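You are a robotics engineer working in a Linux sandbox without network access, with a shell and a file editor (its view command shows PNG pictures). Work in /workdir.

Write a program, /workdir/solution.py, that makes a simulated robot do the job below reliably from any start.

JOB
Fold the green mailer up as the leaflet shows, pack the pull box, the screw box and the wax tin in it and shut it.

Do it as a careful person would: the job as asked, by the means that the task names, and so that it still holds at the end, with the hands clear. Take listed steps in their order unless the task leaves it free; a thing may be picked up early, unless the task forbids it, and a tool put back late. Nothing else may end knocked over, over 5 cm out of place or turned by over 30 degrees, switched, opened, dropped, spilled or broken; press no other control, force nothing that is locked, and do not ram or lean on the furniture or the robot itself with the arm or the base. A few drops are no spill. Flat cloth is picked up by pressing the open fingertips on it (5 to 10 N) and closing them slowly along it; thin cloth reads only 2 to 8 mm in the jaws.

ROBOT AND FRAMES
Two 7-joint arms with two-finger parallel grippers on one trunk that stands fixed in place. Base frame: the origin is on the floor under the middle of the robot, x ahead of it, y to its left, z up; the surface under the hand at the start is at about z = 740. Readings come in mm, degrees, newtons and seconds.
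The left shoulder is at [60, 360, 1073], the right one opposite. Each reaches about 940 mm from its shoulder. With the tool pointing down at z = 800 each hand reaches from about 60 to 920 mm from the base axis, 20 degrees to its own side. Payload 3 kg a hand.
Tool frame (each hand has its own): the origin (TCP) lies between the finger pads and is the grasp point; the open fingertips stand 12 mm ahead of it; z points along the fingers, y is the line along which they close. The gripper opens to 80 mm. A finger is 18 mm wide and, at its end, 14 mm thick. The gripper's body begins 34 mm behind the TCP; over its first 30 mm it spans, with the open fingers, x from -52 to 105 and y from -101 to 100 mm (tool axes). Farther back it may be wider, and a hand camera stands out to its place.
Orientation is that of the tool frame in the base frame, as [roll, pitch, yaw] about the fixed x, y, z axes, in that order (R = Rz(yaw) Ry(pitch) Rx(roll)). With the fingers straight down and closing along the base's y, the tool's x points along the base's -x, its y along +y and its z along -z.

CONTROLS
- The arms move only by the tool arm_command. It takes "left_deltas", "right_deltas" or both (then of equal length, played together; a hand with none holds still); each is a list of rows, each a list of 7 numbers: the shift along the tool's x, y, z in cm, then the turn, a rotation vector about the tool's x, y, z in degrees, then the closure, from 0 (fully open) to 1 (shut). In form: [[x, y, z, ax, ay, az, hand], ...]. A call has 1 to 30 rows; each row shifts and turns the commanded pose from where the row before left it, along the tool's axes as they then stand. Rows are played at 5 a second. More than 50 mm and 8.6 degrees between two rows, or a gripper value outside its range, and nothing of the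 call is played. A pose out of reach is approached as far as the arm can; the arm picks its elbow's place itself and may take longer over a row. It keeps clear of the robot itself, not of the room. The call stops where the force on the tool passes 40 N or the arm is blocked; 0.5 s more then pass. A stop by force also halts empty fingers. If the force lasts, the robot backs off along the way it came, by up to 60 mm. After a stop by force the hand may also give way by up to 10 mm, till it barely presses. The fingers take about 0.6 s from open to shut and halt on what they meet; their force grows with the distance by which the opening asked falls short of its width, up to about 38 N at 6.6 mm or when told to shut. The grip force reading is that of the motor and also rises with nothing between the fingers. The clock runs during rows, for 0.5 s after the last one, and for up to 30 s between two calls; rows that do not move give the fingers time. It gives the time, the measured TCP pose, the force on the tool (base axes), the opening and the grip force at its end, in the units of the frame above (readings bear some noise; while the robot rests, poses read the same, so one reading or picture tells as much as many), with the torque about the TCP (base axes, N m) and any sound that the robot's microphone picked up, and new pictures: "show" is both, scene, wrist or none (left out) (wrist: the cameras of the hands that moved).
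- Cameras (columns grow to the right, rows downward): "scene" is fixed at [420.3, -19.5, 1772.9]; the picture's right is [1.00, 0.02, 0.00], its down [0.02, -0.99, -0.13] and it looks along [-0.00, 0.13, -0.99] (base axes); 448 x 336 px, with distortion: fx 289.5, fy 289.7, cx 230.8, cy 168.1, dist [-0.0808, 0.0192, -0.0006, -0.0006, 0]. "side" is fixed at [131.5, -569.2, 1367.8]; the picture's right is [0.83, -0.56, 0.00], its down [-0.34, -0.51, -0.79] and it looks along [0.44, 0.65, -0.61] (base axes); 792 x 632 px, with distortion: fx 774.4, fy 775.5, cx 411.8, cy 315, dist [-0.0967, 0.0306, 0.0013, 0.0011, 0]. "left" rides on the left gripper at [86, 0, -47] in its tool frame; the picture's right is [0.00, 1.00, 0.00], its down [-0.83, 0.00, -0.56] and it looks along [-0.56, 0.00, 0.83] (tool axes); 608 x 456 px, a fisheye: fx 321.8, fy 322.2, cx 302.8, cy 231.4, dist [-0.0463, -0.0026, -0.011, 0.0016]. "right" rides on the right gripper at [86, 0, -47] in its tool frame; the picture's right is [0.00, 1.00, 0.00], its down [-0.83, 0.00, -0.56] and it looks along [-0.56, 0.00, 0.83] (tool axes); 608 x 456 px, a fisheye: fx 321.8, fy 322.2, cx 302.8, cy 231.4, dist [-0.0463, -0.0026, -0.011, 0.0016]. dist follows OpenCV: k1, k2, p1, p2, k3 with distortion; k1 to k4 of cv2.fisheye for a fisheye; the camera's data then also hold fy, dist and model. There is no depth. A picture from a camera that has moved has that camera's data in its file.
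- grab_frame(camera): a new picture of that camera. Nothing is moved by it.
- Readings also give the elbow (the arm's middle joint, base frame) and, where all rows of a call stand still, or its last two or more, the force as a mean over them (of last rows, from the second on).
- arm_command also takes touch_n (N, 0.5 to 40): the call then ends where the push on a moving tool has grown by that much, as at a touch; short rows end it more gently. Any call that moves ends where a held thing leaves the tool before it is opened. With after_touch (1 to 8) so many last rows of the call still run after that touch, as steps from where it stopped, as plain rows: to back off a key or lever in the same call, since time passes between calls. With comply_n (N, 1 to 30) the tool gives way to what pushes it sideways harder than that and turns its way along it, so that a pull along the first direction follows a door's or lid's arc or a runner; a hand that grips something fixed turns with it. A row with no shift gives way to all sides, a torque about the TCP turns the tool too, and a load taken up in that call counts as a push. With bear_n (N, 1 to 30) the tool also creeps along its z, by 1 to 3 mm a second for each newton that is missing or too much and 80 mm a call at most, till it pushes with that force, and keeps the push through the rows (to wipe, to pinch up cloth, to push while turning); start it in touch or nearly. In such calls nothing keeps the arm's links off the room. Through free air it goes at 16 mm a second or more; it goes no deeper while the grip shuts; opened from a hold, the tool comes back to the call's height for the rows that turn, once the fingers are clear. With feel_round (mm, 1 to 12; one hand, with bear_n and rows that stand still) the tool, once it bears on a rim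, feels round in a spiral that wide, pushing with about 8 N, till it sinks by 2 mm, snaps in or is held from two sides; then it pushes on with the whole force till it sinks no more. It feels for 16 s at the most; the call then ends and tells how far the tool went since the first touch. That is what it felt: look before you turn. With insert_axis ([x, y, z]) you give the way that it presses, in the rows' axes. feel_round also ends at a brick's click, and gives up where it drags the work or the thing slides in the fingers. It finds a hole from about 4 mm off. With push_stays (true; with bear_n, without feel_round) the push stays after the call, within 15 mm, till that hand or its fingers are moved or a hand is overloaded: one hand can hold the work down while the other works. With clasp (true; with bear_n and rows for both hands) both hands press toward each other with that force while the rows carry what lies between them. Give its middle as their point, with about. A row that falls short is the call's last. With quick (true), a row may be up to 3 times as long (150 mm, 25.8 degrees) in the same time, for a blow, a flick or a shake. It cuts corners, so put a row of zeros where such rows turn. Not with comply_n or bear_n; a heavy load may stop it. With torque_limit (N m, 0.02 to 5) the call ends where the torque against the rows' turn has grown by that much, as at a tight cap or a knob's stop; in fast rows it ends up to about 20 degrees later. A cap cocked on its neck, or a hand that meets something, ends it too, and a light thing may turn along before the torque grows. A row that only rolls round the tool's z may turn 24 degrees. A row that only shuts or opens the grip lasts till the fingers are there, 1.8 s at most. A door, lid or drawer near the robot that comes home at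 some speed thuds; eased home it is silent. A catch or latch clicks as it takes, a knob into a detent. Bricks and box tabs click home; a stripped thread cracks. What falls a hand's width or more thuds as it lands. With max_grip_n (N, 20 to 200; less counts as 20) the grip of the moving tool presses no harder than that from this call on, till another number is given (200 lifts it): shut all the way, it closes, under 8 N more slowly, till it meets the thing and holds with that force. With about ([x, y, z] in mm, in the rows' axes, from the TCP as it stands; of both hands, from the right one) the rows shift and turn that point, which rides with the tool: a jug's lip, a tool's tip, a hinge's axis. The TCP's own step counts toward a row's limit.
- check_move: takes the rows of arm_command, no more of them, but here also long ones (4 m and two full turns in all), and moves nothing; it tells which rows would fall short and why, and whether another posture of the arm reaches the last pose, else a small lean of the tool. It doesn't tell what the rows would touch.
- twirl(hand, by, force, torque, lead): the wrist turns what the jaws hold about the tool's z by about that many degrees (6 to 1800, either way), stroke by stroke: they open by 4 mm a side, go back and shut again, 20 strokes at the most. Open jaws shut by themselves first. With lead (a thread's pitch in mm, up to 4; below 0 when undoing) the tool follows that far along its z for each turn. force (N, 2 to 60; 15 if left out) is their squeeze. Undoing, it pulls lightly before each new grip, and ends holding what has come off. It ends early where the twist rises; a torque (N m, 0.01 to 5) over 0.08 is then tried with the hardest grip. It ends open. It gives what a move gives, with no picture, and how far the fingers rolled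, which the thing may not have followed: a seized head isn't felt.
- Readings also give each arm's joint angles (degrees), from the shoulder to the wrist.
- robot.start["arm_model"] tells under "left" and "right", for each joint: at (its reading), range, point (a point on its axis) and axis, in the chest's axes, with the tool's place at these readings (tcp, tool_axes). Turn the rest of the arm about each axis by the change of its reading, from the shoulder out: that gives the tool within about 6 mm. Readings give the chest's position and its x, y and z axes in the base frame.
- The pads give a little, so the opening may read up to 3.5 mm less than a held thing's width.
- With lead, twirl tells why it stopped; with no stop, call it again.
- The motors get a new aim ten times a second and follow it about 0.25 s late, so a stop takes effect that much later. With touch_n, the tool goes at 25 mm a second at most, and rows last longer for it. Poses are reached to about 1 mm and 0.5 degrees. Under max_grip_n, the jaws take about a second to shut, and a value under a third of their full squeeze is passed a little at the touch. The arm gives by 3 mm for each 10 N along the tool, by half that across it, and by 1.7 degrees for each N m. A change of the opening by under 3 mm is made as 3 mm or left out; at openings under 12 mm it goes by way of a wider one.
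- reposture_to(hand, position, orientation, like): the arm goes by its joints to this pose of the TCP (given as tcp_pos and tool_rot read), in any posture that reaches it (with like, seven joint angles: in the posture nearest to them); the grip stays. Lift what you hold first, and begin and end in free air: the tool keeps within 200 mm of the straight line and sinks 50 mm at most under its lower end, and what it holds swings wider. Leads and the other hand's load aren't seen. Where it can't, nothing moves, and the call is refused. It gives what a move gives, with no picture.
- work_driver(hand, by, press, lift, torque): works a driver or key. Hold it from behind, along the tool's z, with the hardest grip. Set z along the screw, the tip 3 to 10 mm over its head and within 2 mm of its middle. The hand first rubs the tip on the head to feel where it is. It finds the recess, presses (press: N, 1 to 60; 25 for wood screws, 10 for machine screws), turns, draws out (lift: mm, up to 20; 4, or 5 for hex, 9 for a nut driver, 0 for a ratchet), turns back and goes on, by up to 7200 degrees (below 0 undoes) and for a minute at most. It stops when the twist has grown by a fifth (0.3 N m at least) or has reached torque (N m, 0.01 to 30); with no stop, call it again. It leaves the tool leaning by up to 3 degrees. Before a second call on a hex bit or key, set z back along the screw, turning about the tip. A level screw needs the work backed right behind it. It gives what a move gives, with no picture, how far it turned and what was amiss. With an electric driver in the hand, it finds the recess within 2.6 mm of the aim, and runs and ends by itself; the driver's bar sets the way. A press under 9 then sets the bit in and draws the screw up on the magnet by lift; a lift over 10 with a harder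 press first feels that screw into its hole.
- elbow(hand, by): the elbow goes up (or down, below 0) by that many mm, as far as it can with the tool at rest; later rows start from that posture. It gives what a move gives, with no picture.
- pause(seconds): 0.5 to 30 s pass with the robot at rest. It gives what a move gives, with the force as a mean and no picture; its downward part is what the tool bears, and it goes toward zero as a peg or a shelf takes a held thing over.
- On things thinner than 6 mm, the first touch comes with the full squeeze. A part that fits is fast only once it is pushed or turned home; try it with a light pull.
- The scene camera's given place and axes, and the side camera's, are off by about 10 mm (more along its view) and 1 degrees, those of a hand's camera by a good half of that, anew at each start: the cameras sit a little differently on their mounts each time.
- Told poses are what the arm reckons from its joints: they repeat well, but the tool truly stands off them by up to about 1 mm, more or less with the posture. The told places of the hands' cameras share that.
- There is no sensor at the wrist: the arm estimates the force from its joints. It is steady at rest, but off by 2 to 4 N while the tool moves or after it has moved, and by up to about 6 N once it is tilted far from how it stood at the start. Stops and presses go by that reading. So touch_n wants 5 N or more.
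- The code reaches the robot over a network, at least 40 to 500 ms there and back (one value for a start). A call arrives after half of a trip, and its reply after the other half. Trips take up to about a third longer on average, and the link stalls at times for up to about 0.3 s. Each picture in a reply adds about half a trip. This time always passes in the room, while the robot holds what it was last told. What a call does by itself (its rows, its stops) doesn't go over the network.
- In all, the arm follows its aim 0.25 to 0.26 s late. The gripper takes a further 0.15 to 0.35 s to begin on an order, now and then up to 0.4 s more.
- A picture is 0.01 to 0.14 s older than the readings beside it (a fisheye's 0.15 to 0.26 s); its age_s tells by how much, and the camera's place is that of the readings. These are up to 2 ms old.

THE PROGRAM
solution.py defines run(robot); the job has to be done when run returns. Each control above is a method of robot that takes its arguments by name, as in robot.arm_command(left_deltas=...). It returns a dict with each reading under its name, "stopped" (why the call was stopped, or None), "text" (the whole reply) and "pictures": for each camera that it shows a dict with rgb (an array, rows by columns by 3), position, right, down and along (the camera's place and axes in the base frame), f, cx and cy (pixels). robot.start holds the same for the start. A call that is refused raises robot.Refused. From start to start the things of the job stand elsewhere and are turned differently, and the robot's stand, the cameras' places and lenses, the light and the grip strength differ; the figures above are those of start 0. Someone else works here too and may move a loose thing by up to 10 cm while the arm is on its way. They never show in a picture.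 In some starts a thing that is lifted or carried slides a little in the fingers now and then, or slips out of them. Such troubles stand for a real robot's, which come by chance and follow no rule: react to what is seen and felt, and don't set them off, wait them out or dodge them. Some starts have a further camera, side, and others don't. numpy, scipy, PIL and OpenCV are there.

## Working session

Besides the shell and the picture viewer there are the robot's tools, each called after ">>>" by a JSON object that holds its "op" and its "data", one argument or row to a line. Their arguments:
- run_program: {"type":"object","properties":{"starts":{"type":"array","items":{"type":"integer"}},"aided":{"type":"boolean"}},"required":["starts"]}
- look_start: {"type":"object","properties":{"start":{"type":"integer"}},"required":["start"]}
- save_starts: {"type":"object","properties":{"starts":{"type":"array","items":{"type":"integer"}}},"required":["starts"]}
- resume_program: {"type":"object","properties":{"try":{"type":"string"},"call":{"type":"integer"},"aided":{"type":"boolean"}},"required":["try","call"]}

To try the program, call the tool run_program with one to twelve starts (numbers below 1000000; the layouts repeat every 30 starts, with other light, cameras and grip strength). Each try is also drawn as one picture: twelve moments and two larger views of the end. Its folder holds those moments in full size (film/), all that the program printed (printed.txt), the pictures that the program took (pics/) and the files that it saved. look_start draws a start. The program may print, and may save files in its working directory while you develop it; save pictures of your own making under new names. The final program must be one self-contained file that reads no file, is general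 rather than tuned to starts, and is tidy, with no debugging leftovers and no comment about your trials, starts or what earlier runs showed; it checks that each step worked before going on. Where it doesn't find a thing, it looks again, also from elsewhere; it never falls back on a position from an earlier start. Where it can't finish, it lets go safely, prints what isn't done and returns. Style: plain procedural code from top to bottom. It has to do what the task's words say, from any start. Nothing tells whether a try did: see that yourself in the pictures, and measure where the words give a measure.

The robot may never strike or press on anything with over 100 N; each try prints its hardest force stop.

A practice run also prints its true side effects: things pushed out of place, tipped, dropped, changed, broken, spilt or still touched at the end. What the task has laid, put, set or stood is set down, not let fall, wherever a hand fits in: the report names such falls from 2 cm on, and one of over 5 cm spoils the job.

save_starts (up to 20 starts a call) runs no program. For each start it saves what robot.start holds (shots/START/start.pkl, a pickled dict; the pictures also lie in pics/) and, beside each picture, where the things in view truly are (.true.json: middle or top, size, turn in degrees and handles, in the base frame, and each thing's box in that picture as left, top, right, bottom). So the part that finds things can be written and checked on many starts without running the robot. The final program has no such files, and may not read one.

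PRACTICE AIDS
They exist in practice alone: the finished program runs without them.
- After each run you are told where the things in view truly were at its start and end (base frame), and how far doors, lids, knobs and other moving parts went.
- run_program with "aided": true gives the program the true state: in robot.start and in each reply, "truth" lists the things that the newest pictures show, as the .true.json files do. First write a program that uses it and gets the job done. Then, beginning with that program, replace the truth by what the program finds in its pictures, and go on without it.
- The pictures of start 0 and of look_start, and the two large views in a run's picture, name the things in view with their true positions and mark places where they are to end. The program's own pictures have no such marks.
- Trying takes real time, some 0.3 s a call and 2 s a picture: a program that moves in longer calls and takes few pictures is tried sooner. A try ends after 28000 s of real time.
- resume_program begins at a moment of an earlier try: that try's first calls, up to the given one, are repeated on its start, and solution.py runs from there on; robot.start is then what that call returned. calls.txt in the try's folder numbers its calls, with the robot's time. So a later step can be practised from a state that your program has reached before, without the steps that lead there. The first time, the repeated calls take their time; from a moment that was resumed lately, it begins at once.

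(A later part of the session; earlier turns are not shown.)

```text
truly, parts that move: green mailer left inner wall turns from 90 (shut) to 0 (open) degrees: 0 at the start, -0.6 to 108.7 on the way, 86.6 at the end; green mailer right lid wing turns from 90 (shut) to 0 (open) degrees: 0 at the start, 0 to 146.8 on the way, 89 at the end; green mailer left wall top turns from 90 (shut) to 0 (open) degrees: 0 at the start, -0.7 to 98.9 on the way, 92.7 at the end; green mailer left back ear turns from 90 (shut) to 0 (open) degrees: 0 at the start, 0 to 137.2 on the way, 89.5 at the end; green mailer right back ear turns from 90 (shut) to 0 (open) degrees: 0 at the start, -0.4 to 146.3 on the way, 89.5 at the end; green mailer left lid wing turns from 90 (shut) to 0 (open) degrees: 0 at the start, 0 to 149.8 on the way, 89.2 at the end; green mailer left outer wall turns from 90 (shut) to 0 (open) degrees: -0 at the start, -1 to 90.5 on the way, 89.5 at the end; green mailer lid turns from 90 (shut) to 0 (open) degrees: -0 at the start, -108.3 to 91.4 on the way, 91.4 at the end
Could not clear the space round it: the fingers missed the pull box
The mailer is folded, packed and shut.

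start 107: the program ran to its end; ended at 1294 s after 508 calls; force stops 0; side effects: none; picture: runs/080_start107/film.png
truly, at the start (base frame, mm): green mailer middle [420.0, 69.0, 741.0], turned -115.0 degrees; pull box middle [446.0, 342.0, 753.0], turned 125.0 degrees; green mailer inside top [424.0, 67.0, 743.0], turned -115.0 degrees; screw box middle [388.0, -276.0, 748.0], turned -113.0 degrees; wax tin middle [549.0, -277.0, 749.0], turned -59.0 degrees; green mailer left inner wall middle [500.0, 239.0, 741.0], turned to 0.0 degrees (shut 90.0, open 0.0); green mailer left wall top middle [486.0, 210.0, 741.0], turned to 0.0 degrees (shut 90.0, open 0.0); green mailer left outer wall middle [472.0, 180.0, 741.0], turned to -0.0 degrees (shut 90.0, open 0.0); green mailer right lid wing middle [531.0, -97.0, 741.0], turned to 0.0 degrees (shut 90.0, open 0.0); green mailer left back ear middle [545.0, 137.0, 741.0], turned to 0.0 degrees (shut 90.0, open 0.0); green mailer left front ear middle [392.0, 209.0, 741.0], turned to -0.0 degrees (shut 90.0, open 0.0); green mailer right back ear middle [448.0, -71.0, 741.0], turned to 0.0 degrees (shut 90.0, open 0.0); green mailer left lid wing middle [619.0, 90.0, 741.0], turned to 0.0 degrees (shut 90.0, open 0.0); green mailer right inner wall middle [340.0, -102.0, 741.0], turned to 0.0 degrees (shut 90.0, open 0.0); green mailer right wall top middle [354.0, -72.0, 741.0], turned to 0.0 degrees (shut 90.0, open 0.0); green mailer back wall middle [498.0, 32.0, 741.0], turned to -0.0 degrees (shut 90.0, open 0.0)
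truly, at the end (base frame, mm): green mailer middle [428.0, -2.0, 741.0], turned -91.0 degrees; pull box middle [458.0, -2.0, 756.0], turned 89.0 degrees; green mailer inside top [432.0, -2.0, 743.0], turned -91.0 degrees; screw box middle [416.0, 27.0, 751.0], turned -91.0 degrees; wax tin middle [409.0, -33.0, 752.0], turned -90.0 degrees; green mailer right wall top middle [427.0, -92.0, 800.0], turned to 92.8 degrees (shut 90.0, open 0.0); green mailer left wall top middle [429.0, 88.0, 800.0], turned to 90.8 degrees (shut 90.0, open 0.0); green mailer right outer wall middle [427.0, -95.0, 771.0], turned to 89.5 degrees (shut 90.0, open 0.0); green mailer left outer wall middle [429.0, 92.0, 771.0], turned to 89.5 degrees (shut 90.0, open 0.0); green mailer right back ear middle [458.0, -92.0, 769.0], turned to 89.5 degrees (shut 90.0, open 0.0); green mailer right lid wing middle [428.0, -84.0, 776.0], turned to 89.0 degrees (shut 90.0, open 0.0); green mailer right inner wall middle [427.0, -88.0, 771.0], turned to 86.5 degrees (shut 90.0, open 0.0); green mailer left lid wing middle [429.0, 81.0, 777.0], turned to 89.0 degrees (shut 90.0, open 0.0); green mailer left inner wall middle [429.0, 85.0, 771.0], turned to 88.5 degrees (shut 90.0, open 0.0); green mailer left back ear middle [460.0, 88.0, 769.0], turned to 89.5 degrees (shut 90.0, open 0.0); green mailer right front ear middle [395.0, -92.0, 770.0], turned to 89.5 degrees (shut 90.0, open 0.0)
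truly, parts that move: green mailer left inner wall turns from 90 (shut) to 0 (open) degrees: 0 at the start, 0 to 109.9 on the way, 88.5 at the end; green mailer left wall top turns from 90 (shut) to 0 (open) degrees: 0 at the start, 0 to 98 on the way, 90.8 at the end; green mailer left outer wall turns from 90 (shut) to 0 (open) degrees: -0 at the start, -1 to 90.4 on the way, 89.5 at the end; green mailer right lid wing turns from 90 (shut) to 0 (open) degrees: 0 at the start, 0 to 148.4 on the way, 89 at the end; green mailer left back ear turns from 90 (shut) to 0 (open) degrees: 0 at the start, -0.1 to 135.1 on the way, 89.5 at the end; green mailer left front ear turns from 90 (shut) to 0 (open) degrees: -0 at the start, -47.9 to 144.2 on the way, 89.5 at the end; green mailer right back ear turns from 90 (shut) to 0 (open) degrees: 0 at the start, -0.4 to 148.3 on the way, 89.5 at the end; green mailer left lid wing turns from 90 (shut) to 0 (open) degrees: 0 at the start, 0 to 146.7 on the way, 89 at the end
Could not pack the screw box: the fingers missed the screw box
The mailer is folded, packed and shut.
```

```bash
cd /workdir; ls; wc -l solution.py src/*; ls runs | tail -15; cat runs/080_start99/printed.txt | tail -30
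```

```text
dev
mk.sh
pics
runs
shots
solution.py
src
start0
view
  1381 solution.py
   257 src/1_base.py
   295 src/2_vision.py
   239 src/3_prepare.py
   290 src/4_tray.py
   257 src/5_lid.py
    43 src/9_run.py
  2762 total
079_start63
079_start69
079_start72
080_start102
080_start104
080_start107
080_start81
080_start82
080_start83
080_start85
080_start86
080_start88
080_start93
080_start98
080_start99
Could not pack the wax tin: stopped in row 16 (right hand): the held thing left the tool; the commanded pose is now the measured one
Could not pack the wax tin: stopped in row 19 (right hand): the held thing left the tool; the commanded pose is now the measured one
Could not pack the wax tin: the wax tin is nowhere to be seen
Could not pack the wax tin: the wax tin is nowhere to be seen
Could not pack the wax tin: the wax tin is nowhere to be seen
Could not pack the wax tin: the wax tin is nowhere to be seen
Could not pack the wax tin: the wax tin is nowhere to be seen
Could not pack the wax tin: the wax tin is nowhere to be seen
Not done: pack the wax tin, shut the lid
```

View /workdir/runs/080_start99/film.png

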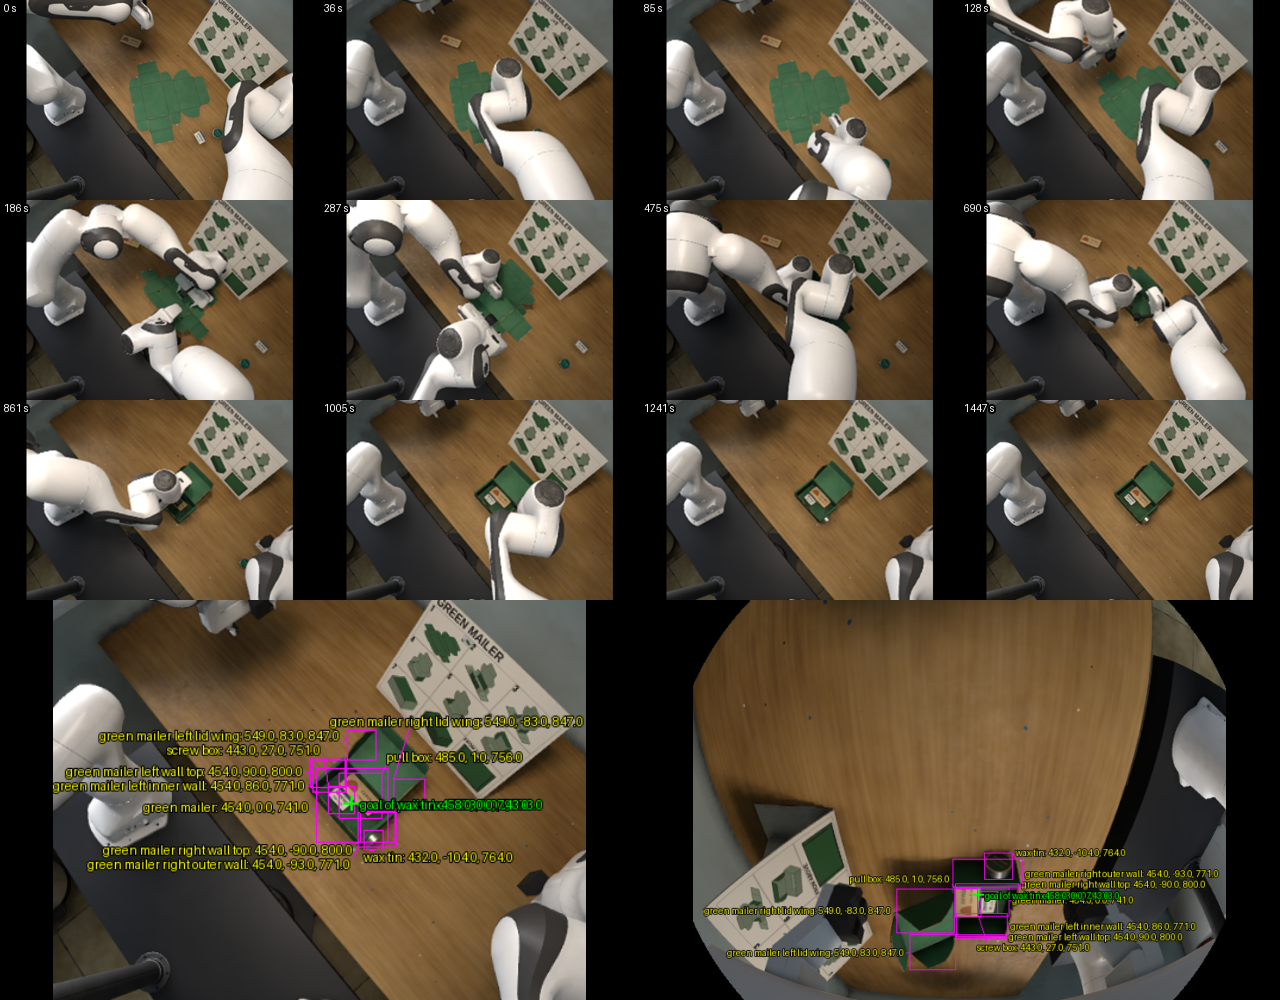

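View /workdir/runs/080_start107/film.png

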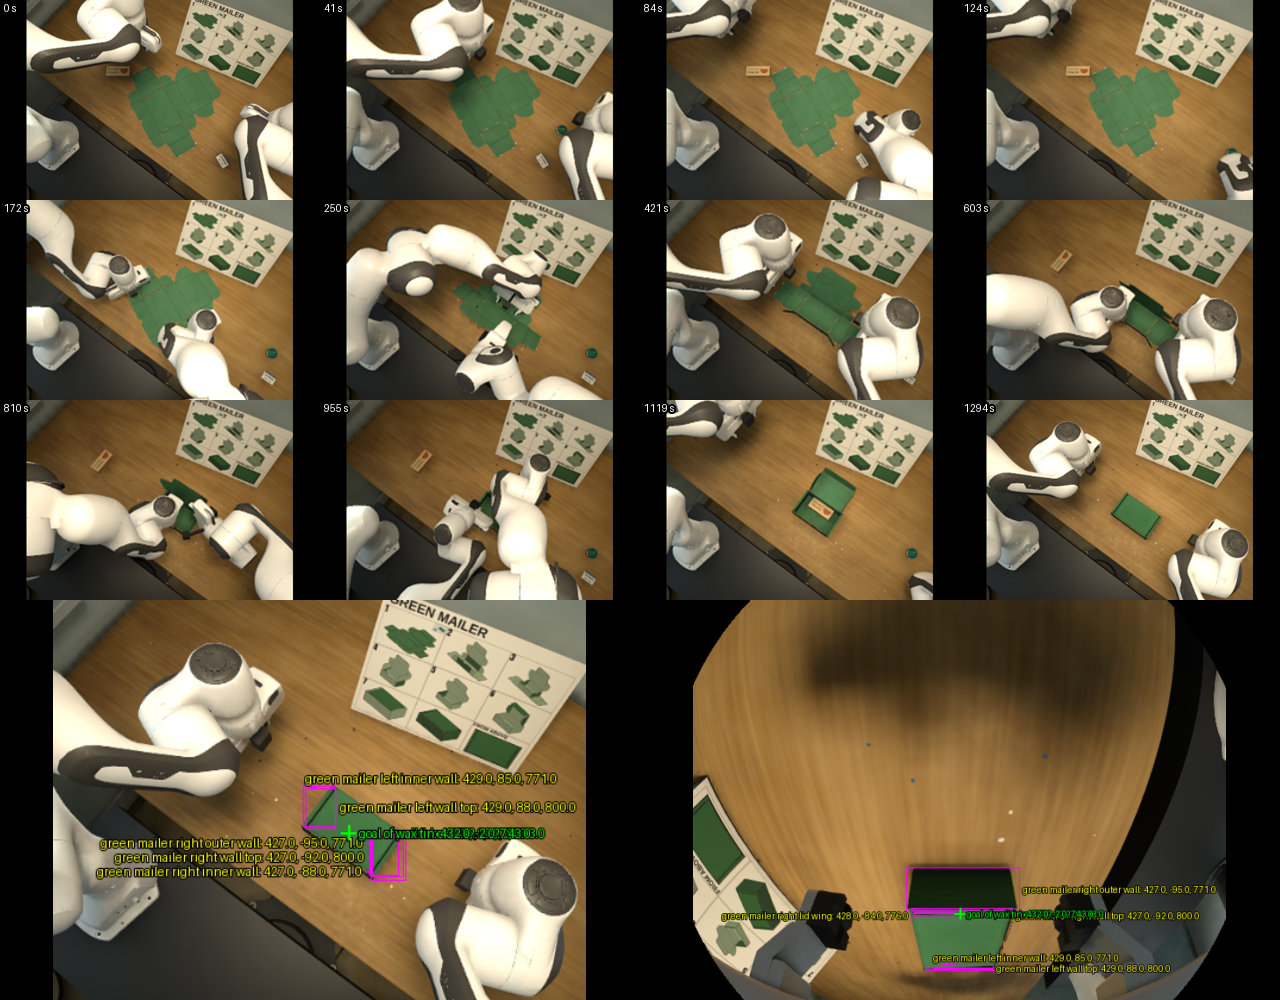

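```bash
cd /workdir; cat src/1_base.py src/2_vision.py
```

```text
"""Folds the green mailer, packs the pull box, the screw box and the wax tin in it and shuts it.

Lengths are in mm and angles in degrees. Most places are given in the mailer's frame: u runs from the middle
of its floor toward the lid, v to the left and w up from the table. A side is +1 (left) or -1 (right).
Creases spring back by about half, so each is bent well past its final angle and held there for a while.
"""
import re

import cv2
import numpy as np
from scipy.spatial.transform import Rotation

TABLE = 740.0
HANDS = ('left', 'right')
SIDE = {'left': 1, 'right': -1}
OTHER = {'left': 'right', 'right': 'left'}
ELBOW_UP = (10, 0, 0, 135, 0, 45, 10)
ELBOW_OUT = (-65, 58, 110, 160, -60, 65, 0)  # keeps the wrist off its joints' ends while the fingers point ahead
UP, ACROSS = np.array([0., 0., 1.]), np.array([0., 1., 0.])
DWELL = 20
THINGS = {'pull box': (110, 48, 27), 'screw box': (56, 36, 17), 'wax tin': (49, 49, 18)}

# What is known: the last readings, each hand's aim, the scene's model and the things' places.
S = {}


class Setback(Exception):
    """A step did not go as planned."""


def require(condition, problem):
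    if not condition:
        raise Setback(problem)


# ---------------------------------------------------------------- geometry

def sind(angle):
    return np.sin(np.radians(angle))


def cosd(angle):
    return np.cos(np.radians(angle))


def wrap(angle, period=360):
    return (angle + period / 2) % period - period / 2


def rot(axis, angle):
    return cv2.Rodrigues(np.asarray(axis, float) * np.radians(angle))[0]


def axes(z, x):
    return np.column_stack([x, np.cross(z, x), z])


def downward(heading, pitch=0, roll=0):
    """Fingers down with the camera toward the heading; the tips then swing toward the tool's x and y."""
    return axes(-UP, [cosd(heading), sind(heading), 0]) @ rot([0, 1, 0], pitch) @ rot([1, 0, 0], -roll)


def astride(angle, side):
    """Fingers astride a panel that has risen by this angle from lying toward the front."""
    return axes([cosd(angle), 0, -sind(angle)], [0, side, 0])


def from_side(side, lean, roll):
    """The wrist leans out to a side; the camera is on top at roll 0 and in front at roll 90."""
    top = np.array([0, -side * cosd(lean), sind(lean)])
    return axes([0, -side * sind(lean), -cosd(lean)], cosd(roll) * top - [sind(roll), 0, 0])


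def put(point, R, local=(0, 0, 12), opening=None):
    """The waypoint that brings a point of the tool to a place."""
    return np.asarray(point, float) - R @ local, R, opening


def touch(point, normal, R, local=(0, 0, 12), half=(9, 14), opening=None):
    """The waypoint at which a fingertip of this half size just meets a panel through the point."""
    slant = np.abs(R.T @ normal)
    return put(np.add(point, np.multiply(normal, 1.5 + slant[:2] @ half)), R, local, opening)


# ---------------------------------------------------------------- motion

def measured(hand):
    reading = S['reading']
    return np.array(reading[hand + '_tcp_pos']), Rotation.from_euler('xyz', reading[hand + '_tool_rot'], True).as_matrix()


def width(hand):
    return S['reading'][hand + '_width']


def note(reading):
    S['reading'], S['views'] = reading, None
    S['clicks'] += sum(line.count('click') for line in reading['text'].splitlines() if line.startswith('heard'))


def rest(seconds):
    note(S['robot'].pause(seconds=seconds))


def subdivide(paths, step, turn):
    """Cuts the hands' waypoints (place, axes, opening; None keeps one) into poses one row apart."""
    poses = {hand: [S['aim'][hand]] for hand in paths}
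    for waypoints in zip(*paths.values()):
        legs, count = {}, 1
        for hand, waypoint in zip(paths, waypoints):
            last = poses[hand][-1]
            p, R, opening = (old if new is None else new for old, new in zip(last, waypoint))
            shift, spin = p - last[0], Rotation.from_matrix(last[1].T @ R).as_rotvec(True)
            count = int(max(count, np.ceil(np.linalg.norm(shift) / step - 1e-6), np.ceil(np.linalg.norm(spin) / turn - 1e-6)))
            legs[hand] = last[0], last[1], shift, spin, opening
        for hand, (p, R, shift, spin, opening) in legs.items():
            poses[hand] += [(p + shift * k / count, R @ rot(spin, k / count), opening) for k in range(1, count + 1)]
    return poses


def row(before, after):
    shift = before[1].T @ (after[0] - before[0]) / 10
    spin = Rotation.from_matrix(before[1].T @ after[1]).as_rotvec(True)
    return [float(value) for value in (*shift, *spin, 1 - after[2] / 80)]


def play(paths, step=35, turn=8, jolted=False, **limits):
    """Moves the hands together through waypoints in the base frame.

    The move goes on where an open hand loses touch, and once, at a slower pace, after a stop by force."""
    poses = subdivide(paths, step, turn)
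    for first in range(0, len(next(iter(poses.values()))) - 1, 30):
        parts = {hand: path[first:first + 31] for hand, path in poses.items()}
        note(S['robot'].arm_command(**{hand + '_deltas': list(map(row, part, part[1:])) for hand, part in parts.items()}, **limits))
        stop = S['reading']['stopped'] or ('out of reach' if 'out of reach' in S['reading']['text'] else None)
        for hand, part in parts.items():
            give = 4 + 0.35 * np.linalg.norm(S['reading'][hand + '_force'])
            astray = np.linalg.norm(measured(hand)[0] - part[-1][0]) > give
            S['aim'][hand] = (*measured(hand), part[-1][2]) if stop or astray else part[-1]
        if stop:
            named = [hand for hand in HANDS if hand + ' hand' in stop]
            if 'passed its limit' in stop:
                resting = {hand: [S['aim'][hand]] for hand in named if hand not in paths}
                S['aim'].update({hand: (*measured(hand), S['aim'][hand][2]) for hand in named})
                require(not jolted and 'other arm' not in stop, stop)
                if resting:
                    play(resting, 1.5, 1, True)
                step, turn, jolted = min(step / 2, 4), turn / 2, True
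            else:
                require('held thing left' in stop and all(S['aim'][hand][2] for hand in named), stop)
            done = first + int(re.search(r'\d+', stop).group())
            return play({hand: path[done:] for hand, path in poses.items()}, step, turn, jolted, **limits)


def mailer_frame():
    model = S['model']
    return np.array([model['x'], model['y'], TABLE]), rot(UP, model['yaw'])


def to_base(waypoint):
    (origin, turn), (p, R, opening) = mailer_frame(), waypoint
    return None if p is None else origin + turn @ p, None if R is None else turn @ R, opening


def aim(hand):
    """The hand's commanded place and axes in the mailer's frame."""
    (origin, turn), (p, R, _) = mailer_frame(), S['aim'][hand]
    return turn.T @ (p - origin), turn.T @ R


def lag(hand):
    """How far the hand stands off its commanded place, in the mailer's frame."""
    return mailer_frame()[1].T @ (measured(hand)[0] - S['aim'][hand][0])


def go_both(paths, **pace):
    play({hand: [to_base(waypoint) for waypoint in path] for hand, path in paths.items()}, **pace)


def go(hand, *waypoints, **pace):
    """Moves one hand through waypoints in the mailer's frame."""
    go_both({hand: waypoints}, **pace)


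def shift(hand, *offsets, **pace):
    """Moves one hand through places counted from where it is, in the mailer's axes."""
    go(hand, *[(aim(hand)[0] + offset, None, None) for offset in offsets], **pace)


def grip(hand, opening):
    play({hand: [(None, None, opening)]})


def swing(hand, waypoint, posture=ELBOW_UP):
    """Takes an empty hand by its joints to a high waypoint in the base frame."""
    p, R, opening = waypoint
    if np.linalg.norm(S['aim'][hand][0] - p) > 0.1 or not np.allclose(S['aim'][hand][1], R, atol=1e-3):
        orientation = Rotation.from_matrix(R).as_euler('xyz', True).tolist()
        note(S['robot'].reposture_to(hand=hand, position=list(map(float, p)), orientation=orientation, like=list(posture)))
        S['aim'][hand] = (*measured(hand), S['aim'][hand][2]) if S['reading']['stopped'] else (np.array(p, float), R, S['aim'][hand][2])
        require(not S['reading']['stopped'], S['reading']['stopped'])
    if opening != S['aim'][hand][2]:
        grip(hand, opening)


def rise(hand, height=280):
    """Lifts a hand straight up; if a joint's end holds it a little short, that is high enough."""
    p = S['aim'][hand][0]
    if p[2] < TABLE + height - 1:
        try:
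            play({hand: [(np.array([p[0], p[1], TABLE + height]), None, None)]})
        except Setback as problem:
            require(not S['reading']['stopped'] and measured(hand)[0][2] > TABLE + 160, problem)


def ready(hand, place, R, opening, posture=ELBOW_UP):
    """Lifts an empty hand and sets it at a high place in the mailer's frame."""
    rise(hand, min(place[2], 250))
    swing(hand, to_base((place, R, opening)), posture)


def inner_first(hands):
    """The order in which hands go out to their sides: one that reaches across comes first."""
    return sorted(hands, key=lambda hand: SIDE[hand] * S['aim'][hand][0][1])


def make_way(hand):
    """Parks an empty hand far out on its side, unless it is there already."""
    if SIDE[hand] * S['aim'][hand][0][1] < 370 or S['aim'][hand][0][2] < TABLE + 250:
        rise(hand)
        swing(hand, (np.array([500, 380 * SIDE[hand], TABLE + 310]), downward(90 * SIDE[hand]), 80))


def withdraw():
    """Sets down what is held, lets go and backs both hands out to their sides, well above the table."""
    rest(1)
    for hand in HANDS:
        if S['aim'][hand][2] == 0 and width(hand) > 25:
            try:
                play({hand: [(np.append(S['aim'][hand][0][:2], TABLE + 14), None, None)]}, step=5, touch_n=7)
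            except (Setback, S['robot'].Refused):
                pass
        opening = min(80, width(hand) + 12)
        S['aim'][hand] = (*S['aim'][hand][:2], opening)
        p, R, _ = S['aim'][hand]
        for waypoint in [(p, R, opening), (p - 50 * R[:, 2], R, opening)] if p[2] < TABLE + 260 else []:
            try:
                play({hand: [waypoint]}, step=10)
            except (Setback, S['robot'].Refused) as problem:
                print(f'The {hand} hand could not back out: {problem}')
    for hand in inner_first(HANDS):
        try:
            make_way(hand)
        except (Setback, S['robot'].Refused) as problem:
            print(f'The {hand} hand could not leave: {problem}')


# ---------------------------------------------------------------- the mailer's shape

def rim(corners):
    """Points along a closed outline, about 6 mm apart."""
    corners = np.array(corners, float)
    return np.vstack([np.linspace(a, b, int(np.linalg.norm(b - a) // 6) + 1, endpoint=False)
                      for a, b in zip(corners, np.roll(corners, -1, 0))])


def blank_panels():
    """Each panel's parent, a point of its hinge, its direction from there and its outline in the flat blank."""
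    def both_halves(half):
        return rim(half + [(u, -v) for u, v in reversed(half)])

    panels = {
        'floor': (None, (56.5, 0), (-1, 0), both_halves([(-56.5, 93.5), (56.5, 93.5)])),
        'front': ('floor', (-56.5, 0), (-1, 0), both_halves([(-105, 3), (-109, 8), (-114.5, 10), (-114.5, 90.5), (-56.5, 90.5)])),
        'back': ('floor', (56.5, 0), (1, 0), both_halves([(56.5, 90.5), (115.5, 90.5)])),
        'lid': ('back', (115.5, 0), (1, 0), both_halves([(115.5, 82), (225, 82)])),
        'flap': ('lid', (225, 0), (1, 0), both_halves([(225, 78), (258, 78), (268, 75), (275, 68), (278, 58)]))}
    side_panels = {
        'front ear': ('front', 90, [(-112.5, 90), (-110.5, 116), (-97, 142), (-63, 142), (-59.5, 138), (-59.5, 90)]),
        'back ear': ('back', 90, [(59.5, 90), (59.5, 138), (63, 142), (98, 142), (112, 116), (113.5, 90)]),
        'wing': ('lid', 82, [(119, 82), (121, 92), (127, 103), (137, 113), (150, 123), (165, 132), (202, 132), (218, 82)]),
        'outer wall': ('floor', 93.5, [(-58, 93.5), (-58, 153), (58, 153), (58, 93.5)]),
        'wall top': ('outer wall', 153, [(-54.5, 153), (-54.5, 160), (54.5, 160), (54.5, 153)]),
        'inner wall': ('wall top', 160, [(-54.3, 160), (-51, 216), (51, 216), (54.3, 160)])}
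    for hand, side in SIDE.items():
        for name, (parent, v, corners) in side_panels.items():
            parent = parent if parent in panels else f'{hand} {parent}'
            panels[f'{hand} {name}'] = parent, (0, side * v), (0, side), rim(corners) * [1, side]
    return panels


PANELS = blank_panels()


def faces(model, eye):
    """The outline of each panel's face that is turned to the eye, in the base frame."""
    placed = {None: (rot(UP, model['yaw']), np.array([model['x'], model['y'], TABLE + 1.5]))}
    outlines = []
    for name, (parent, hinge, outward, points) in PANELS.items():
        R, origin = placed[parent]
        fold, hinge = rot([outward[1], -outward[0], 0], model[name]), np.array([*hinge, 0])
        R, origin = placed[name] = R @ fold, origin + R @ (hinge - fold @ hinge)
        outlines.append(origin + points @ R[:, :2].T + 1.5 * np.sign((eye - origin) @ R[:, 2]) * R[:, 2])
    return outlines


# ---------------------------------------------------------------- pictures

def make_view(hand, picture):
    """Adds to a picture its brightness and two tints, which shadows hardly change; the table's wood reads zero."""
    rgb = cv2.GaussianBlur(picture['rgb'].astype(np.float32), (0, 0), 0.7) + 4
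    logs = np.log(rgb)
    tone = np.dstack([logs[..., 1], logs[..., 1] - logs[..., 0], logs[..., 1] - logs[..., 2]])
    wood = (tone[..., 1] < 0) & (tone[..., 2] - tone[..., 1] > 0.45)
    require(wood.sum() > 2000, 'the table is not in view')
    level = np.median(tone[wood], axis=0)
    tone -= level
    rows, columns = np.indices(wood.shape)
    valid = np.hypot(columns - picture['cx'], rows - picture['cy']) < 0.94 * picture['f']
    vote = valid * ((tone[..., 1] > 0.5) * 1.0 - ((tone[..., 1] < 0.12) & (tone[..., 2] > -0.25)))
    return dict(picture, hand=hand, position=np.array(picture['position'], float),
                axes=np.column_stack([picture[axis] for axis in ('right', 'down', 'along')]),
                tone=tone * valid[..., None], vote=vote.astype(np.float32),
                green=rgb[..., 1] - rgb[..., 0] * np.exp(level[1]))


def photograph(*hands):
    rest(0.5)
    return [make_view(hand, S['robot'].grab_frame(camera=hand)['pictures'][hand]) for hand in hands]


def project(view, points, model):
    """Where points lie in a fisheye picture, allowing for how the camera truly sits on its mount."""
    mount = [model[view['hand'], k] for k in range(6)]
    local = ((points - view['position']) @ view['axes'] - mount[:3]) @ rot(mount[3:], 1)
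    radius = np.hypot(local[..., 0], local[..., 1]) + 1e-9
    angle = np.arctan2(radius, local[..., 2])
    bend = np.polyval([*view['dist'][3::-1], 1], np.minimum(angle, 1.3) ** 2)
    return local[..., :2] * (angle * bend / radius)[..., None] * [view['f'], view['fy']] + [view['cx'], view['cy']]


def sample(image, pixels):
    return cv2.remap(image, pixels.astype(np.float32), None, cv2.INTER_LINEAR)


def top_view(view, layer, xs, ys, height=0):
    """A layer of a picture as it lies on a level plane; rows follow ys and columns follow xs."""
    points = np.dstack([*np.meshgrid(xs, ys), np.full((len(ys), len(xs)), TABLE + height)])
    return sample(view[layer], project(view, points, S['model']))


# ---------------------------------------------------------------- fitting the mailer to pictures

SPLITS = np.cumsum([len(panel[3]) for panel in PANELS.values()])[:-1]
NEXT = np.concatenate([np.roll(part, -1) for part in np.split(np.arange(sum(len(p[3]) for p in PANELS.values())), SPLITS)])


def outline_pixels(view, model):
    return project(view, np.vstack(faces(model, view['position'])), model)


def silhouette(view, pixels):
    mask = np.zeros(view['vote'].shape, np.uint8)
    for outline in np.split(np.int32(pixels * 16), SPLITS):
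        cv2.fillPoly(mask, [outline], 1, shift=4)
    return mask


def overlap(views, model):
    """Green pixels less wooden pixels within the model's silhouette."""
    return sum(float(view['vote'][silhouette(view, outline_pixels(view, model)) > 0].sum()) for view in views)


def climb(views, model, spread, scales=(2, 1, 0.5, 0.25)):
    """Roughly fits the model's free values, given with their spreads, by trying steps that shrink."""
    def merit(trial):
        return overlap(views, trial) - 20 * sum(((trial[key] - model[key]) / spread[key]) ** 2 for key in spread)

    best, top = model, merit(model)
    for scale in scales:
        for _ in range(4):
            before = top
            for key in spread:
                for sign in (1, -1):
                    trial = {**best, key: best[key] + sign * scale * spread[key]}
                    score = merit(trial)
                    if score > top:
                        best, top = trial, score
                        break
            if top == before:
                break
    return best


def find_edges(view, model, reach):
    """Pairs points of the model's silhouette with edges between green and wood that lie within reach.

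    Returns their numbers, normals and edge positions, and how many points had only green or wood beside them."""
    pixels = outline_pixels(view, model)
    mask = silhouette(view, pixels)
    middle, along = (pixels + pixels[NEXT]) / 2, pixels[NEXT] - pixels
    normal = along[:, ::-1] * [1, -1] / (np.linalg.norm(along, axis=1, keepdims=True) + 1e-9)
    covered = sample(mask, middle[:, None] + normal[:, None] * np.array([-5, -2.5, 2.5, 5])[:, None]).astype(int)
    outward = covered[:, :2].sum(1) - covered[:, 2:].sum(1)
    normal *= np.sign(outward)[:, None]
    steps = np.arange(-reach - 3, reach + 3.1, 0.5)
    line = middle[:, None] + normal[:, None] * steps[:, None]
    vote, green = sample(view['vote'], line), sample(view['green'], line)
    centre = len(steps) // 2
    clear = (np.abs(outward) == 2) & (np.abs(vote[:, [centre - 6, centre + 6]]).min(1) > 0.5)
    is_edge = (vote[:, :-12] > 0.5) & (vote[:, 12:] < -0.5)
    strength = is_edge * (green[:, 4:-8] - green[:, 8:-4]) * np.exp(-(steps[6:-6] / reach) ** 2)
    index = np.flatnonzero((np.abs(outward) == 2) & (strength.max(1) > 0))
    start = strength[index].argmax(1)
    profile = green[index[:, None], start[:, None] + np.arange(13)]
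    inner, outer = profile[:, :2].mean(1), profile[:, -2:].mean(1)
    share = (profile[:, 2:-2].mean(1) - outer) / np.maximum(inner - outer, 1)
    offset = steps[start + 6] + 4.5 * (np.clip(share, 0, 1) - 0.5)
    return index, normal[index], middle[index] + normal[index] * offset[:, None], clear.sum()


def refine(views, model, spread, expected=None, reaches=(12, 8, 5, 3, 3)):
    """Fits the model's free values to the edges; also returns the share of edges that agree in the worst view."""
    keys, sigma = list(spread), np.array(list(spread.values()), float)
    prior = np.array([(expected or model)[key] for key in keys])
    for reach in reaches:
        edges = [find_edges(view, model, reach) for view in views]

        def misses(trial):
            result = []
            for view, (index, normal, target, _) in zip(views, edges):
                pixels = outline_pixels(view, trial)
                result.append((((pixels[index] + pixels[NEXT[index]]) / 2 - target) * normal).sum(1))
            return result

        miss = np.concatenate(misses(model))
        slope = np.column_stack([(np.concatenate(misses({**model, key: model[key] + 0.01})) - miss) / 0.01 for key in keys])
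        values, change = np.array([model[key] for key in keys]), np.zeros(len(keys))
        for _ in range(4):
            weighted = slope.T / (1 + ((miss + slope @ change) / (reach / 4)) ** 2)
            change = -np.linalg.solve(weighted @ slope + np.diag(sigma ** -2), weighted @ miss + (values - prior) / sigma ** 2)
        model = {**model, **dict(zip(keys, values + change))}
    return model, min((np.abs(miss) < 2).sum() / max(edge[3], 30) for miss, edge in zip(misses(model), edges))


def fit(views):
    """Updates the mailer's place and its loose panels from pictures; tells whether they agree with it."""
    expected = S['model']
    loose = dict.fromkeys(S['loose'], 8)
    for pose in ({'x': 5, 'y': 5, 'yaw': 3}, {'x': 30, 'y': 30, 'yaw': 10}):
        model = climb(views, expected, pose) if pose['x'] > 5 else expected
        model = climb(views, model, {'x': 5, 'y': 5, 'yaw': 3, **loose})
        model, agreement = refine(views, model, {**pose, **loose}, expected)
        if agreement > 0.7:
            S['model'] = model
            return True
    return False


def stand_by(hand, u=0, v=170, w=280):
    """Sets an empty hand above its side of the mailer, looking across it."""
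    place = np.array([max(S['model']['x'] + u, 400), S['model']['y'] + v * SIDE[hand], TABLE + w])
    rise(hand, min(w, 250))
    swing(hand, (place, downward(90 * SIDE[hand]), 80))


def look(*hands):
    """Finds the mailer anew with these free hands (both, if none is named), from elsewhere if need be."""
    hands = hands or HANDS
    if S['views']:
        return S['views']
    for place in ((0, 170, 280), (-40, 230, 320), (40, 140, 330)):
        for hand in inner_first(hands):
            stand_by(hand, *place)
        views = photograph(*hands)
        if fit(views):
            S['views'] = views
            return views
    raise Setback('the mailer does not look as it should')


def expect(loose=None, **angles):
    """Notes the angles at which panels should now stand, and whether they are free to stand elsewhere."""
    for name, angle in angles.items():
        name = name.replace('_', ' ')
        S['model'][name] = angle
        S['loose'] = [panel for panel in S['loose'] if panel != name] + [name] * (loose is not False)


# ---------------------------------------------------------------- finding the things to pack

def drawing(name, scale):
    """A thing's top with its print and a margin of table, in the tones of make_view."""
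    length, breadth, _ = THINGS[name]
    x, y = np.meshgrid(*(np.arange(-(size // 2 + 5) // scale * scale, size / 2 + 5 + scale / 2, scale) for size in (length, breadth)))
    x, y = x - x.mean(), y - y.mean()

    def patch(left, right, top, bottom):
        return np.minimum.reduce([x - left, right - x, y - top, bottom - y])

    face = patch(-length / 2, length / 2, -breadth / 2, breadth / 2)
    layers = {
        'pull box': [(face, (0.55, 0.1, -0.16)), (patch(-4, 48, -11, -4), (0.1, 0.09, -0.16)), (patch(-4, 48, 5, 11), (0.35, 0.1, -0.16)),
                     (np.minimum(10.4 - y, 21 * (1 - np.hypot((x + 30) / 19, (y - 10.4) / 24.4))), (-0.1, -0.39, 0.11))],
        'screw box': [(face, (0.8, 0.24, -0.45)), (patch(-22, 22, -7.5, -0.5), (0.35, 0.24, -0.45)),
                      (patch(-16, 16, 5.5, 12), (0.55, 0.24, -0.45)), (patch(-28, 28, -18, -14), (-0.2, 0.7, -0.9))],
        'wax tin': [(24.5 - np.hypot(x, y), (0.15, 0.15, -0.2)), (22 - np.hypot(x, y), (-0.45, 1.2, -0.35)),
                    (patch(-16, 16, -8, -2), (0.05, 0.5, -0.15)), (patch(-14, 14, 4, 9.5), (-0.15, 0.7, -0.2))]}
    image = np.zeros((*x.shape, 3))
    for depth, tone in layers[name]:
        image += np.clip(depth / (scale + 1) + 0.5, 0, 1)[..., None] * (tone - image)
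    return image.astype(np.float32)


def without_shadows(tone, scale):
    """Keeps the tints but only the fine detail of the brightness."""
    light = tone[..., 0] - cv2.GaussianBlur(tone[..., 0], (0, 0), 8 / scale, borderType=cv2.BORDER_REPLICATE)
    return np.dstack([light / 2, tone[..., 1:]])


def match(view, name, centre, radius, yaws, scale):
    """The best likeness of a thing near a place: its score and its x, y and yaw."""
    template = without_shadows(drawing(name, scale), scale)
    energy = ((template - template.mean((0, 1))) ** 2).sum()
    half = int((radius + THINGS[name][0] * 0.6 + 8) / scale)
    steps = scale * np.arange(-half, half + 1)
    image = without_shadows(top_view(view, 'tone', centre[0] + steps, centre[1] - steps, THINGS[name][2]), scale)
    best = 0, None
    for yaw in yaws:
        turned = cv2.warpAffine(image, cv2.getRotationMatrix2D((half, half), -float(yaw), 1), image.shape[:2])
        contrast = cv2.matchTemplate(turned, template, cv2.TM_CCOEFF) / energy
        score = cv2.matchTemplate(turned, template, cv2.TM_CCOEFF_NORMED) * np.clip(contrast / 0.6, 0, 1)
        along, across = np.meshgrid(*(scale * (np.arange(n) - (n - 1) / 2) for n in score.shape[::-1]))
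        peak = np.unravel_index(np.argmax(score * (np.hypot(along, across) <= radius)), score.shape)
        if score[peak] > best[0]:
            place = np.add(centre[:2], rot(UP, yaw)[:2, :2] @ [along[peak], -across[peak]])
            best = score[peak], np.array([*place, yaw])
    return best


def spot(views, name, centre=None, radius=330):
    """The x, y and yaw of a thing within a radius of a place (else of where each view looks), or None."""
    best = 0.58, None
    for view in views:
        middle = (560, 0.6 * view['position'][1]) if centre is None else centre
        _, rough = match(view, name, middle, radius, range(0, 360, 12), 3 if centre is None else 2)
        if rough is not None:
            found = match(view, name, rough, 6, rough[2] + np.arange(-9, 9.1, 1), 1)
            best = max(best, found, key=lambda pair: pair[0])
    return best[1]
```

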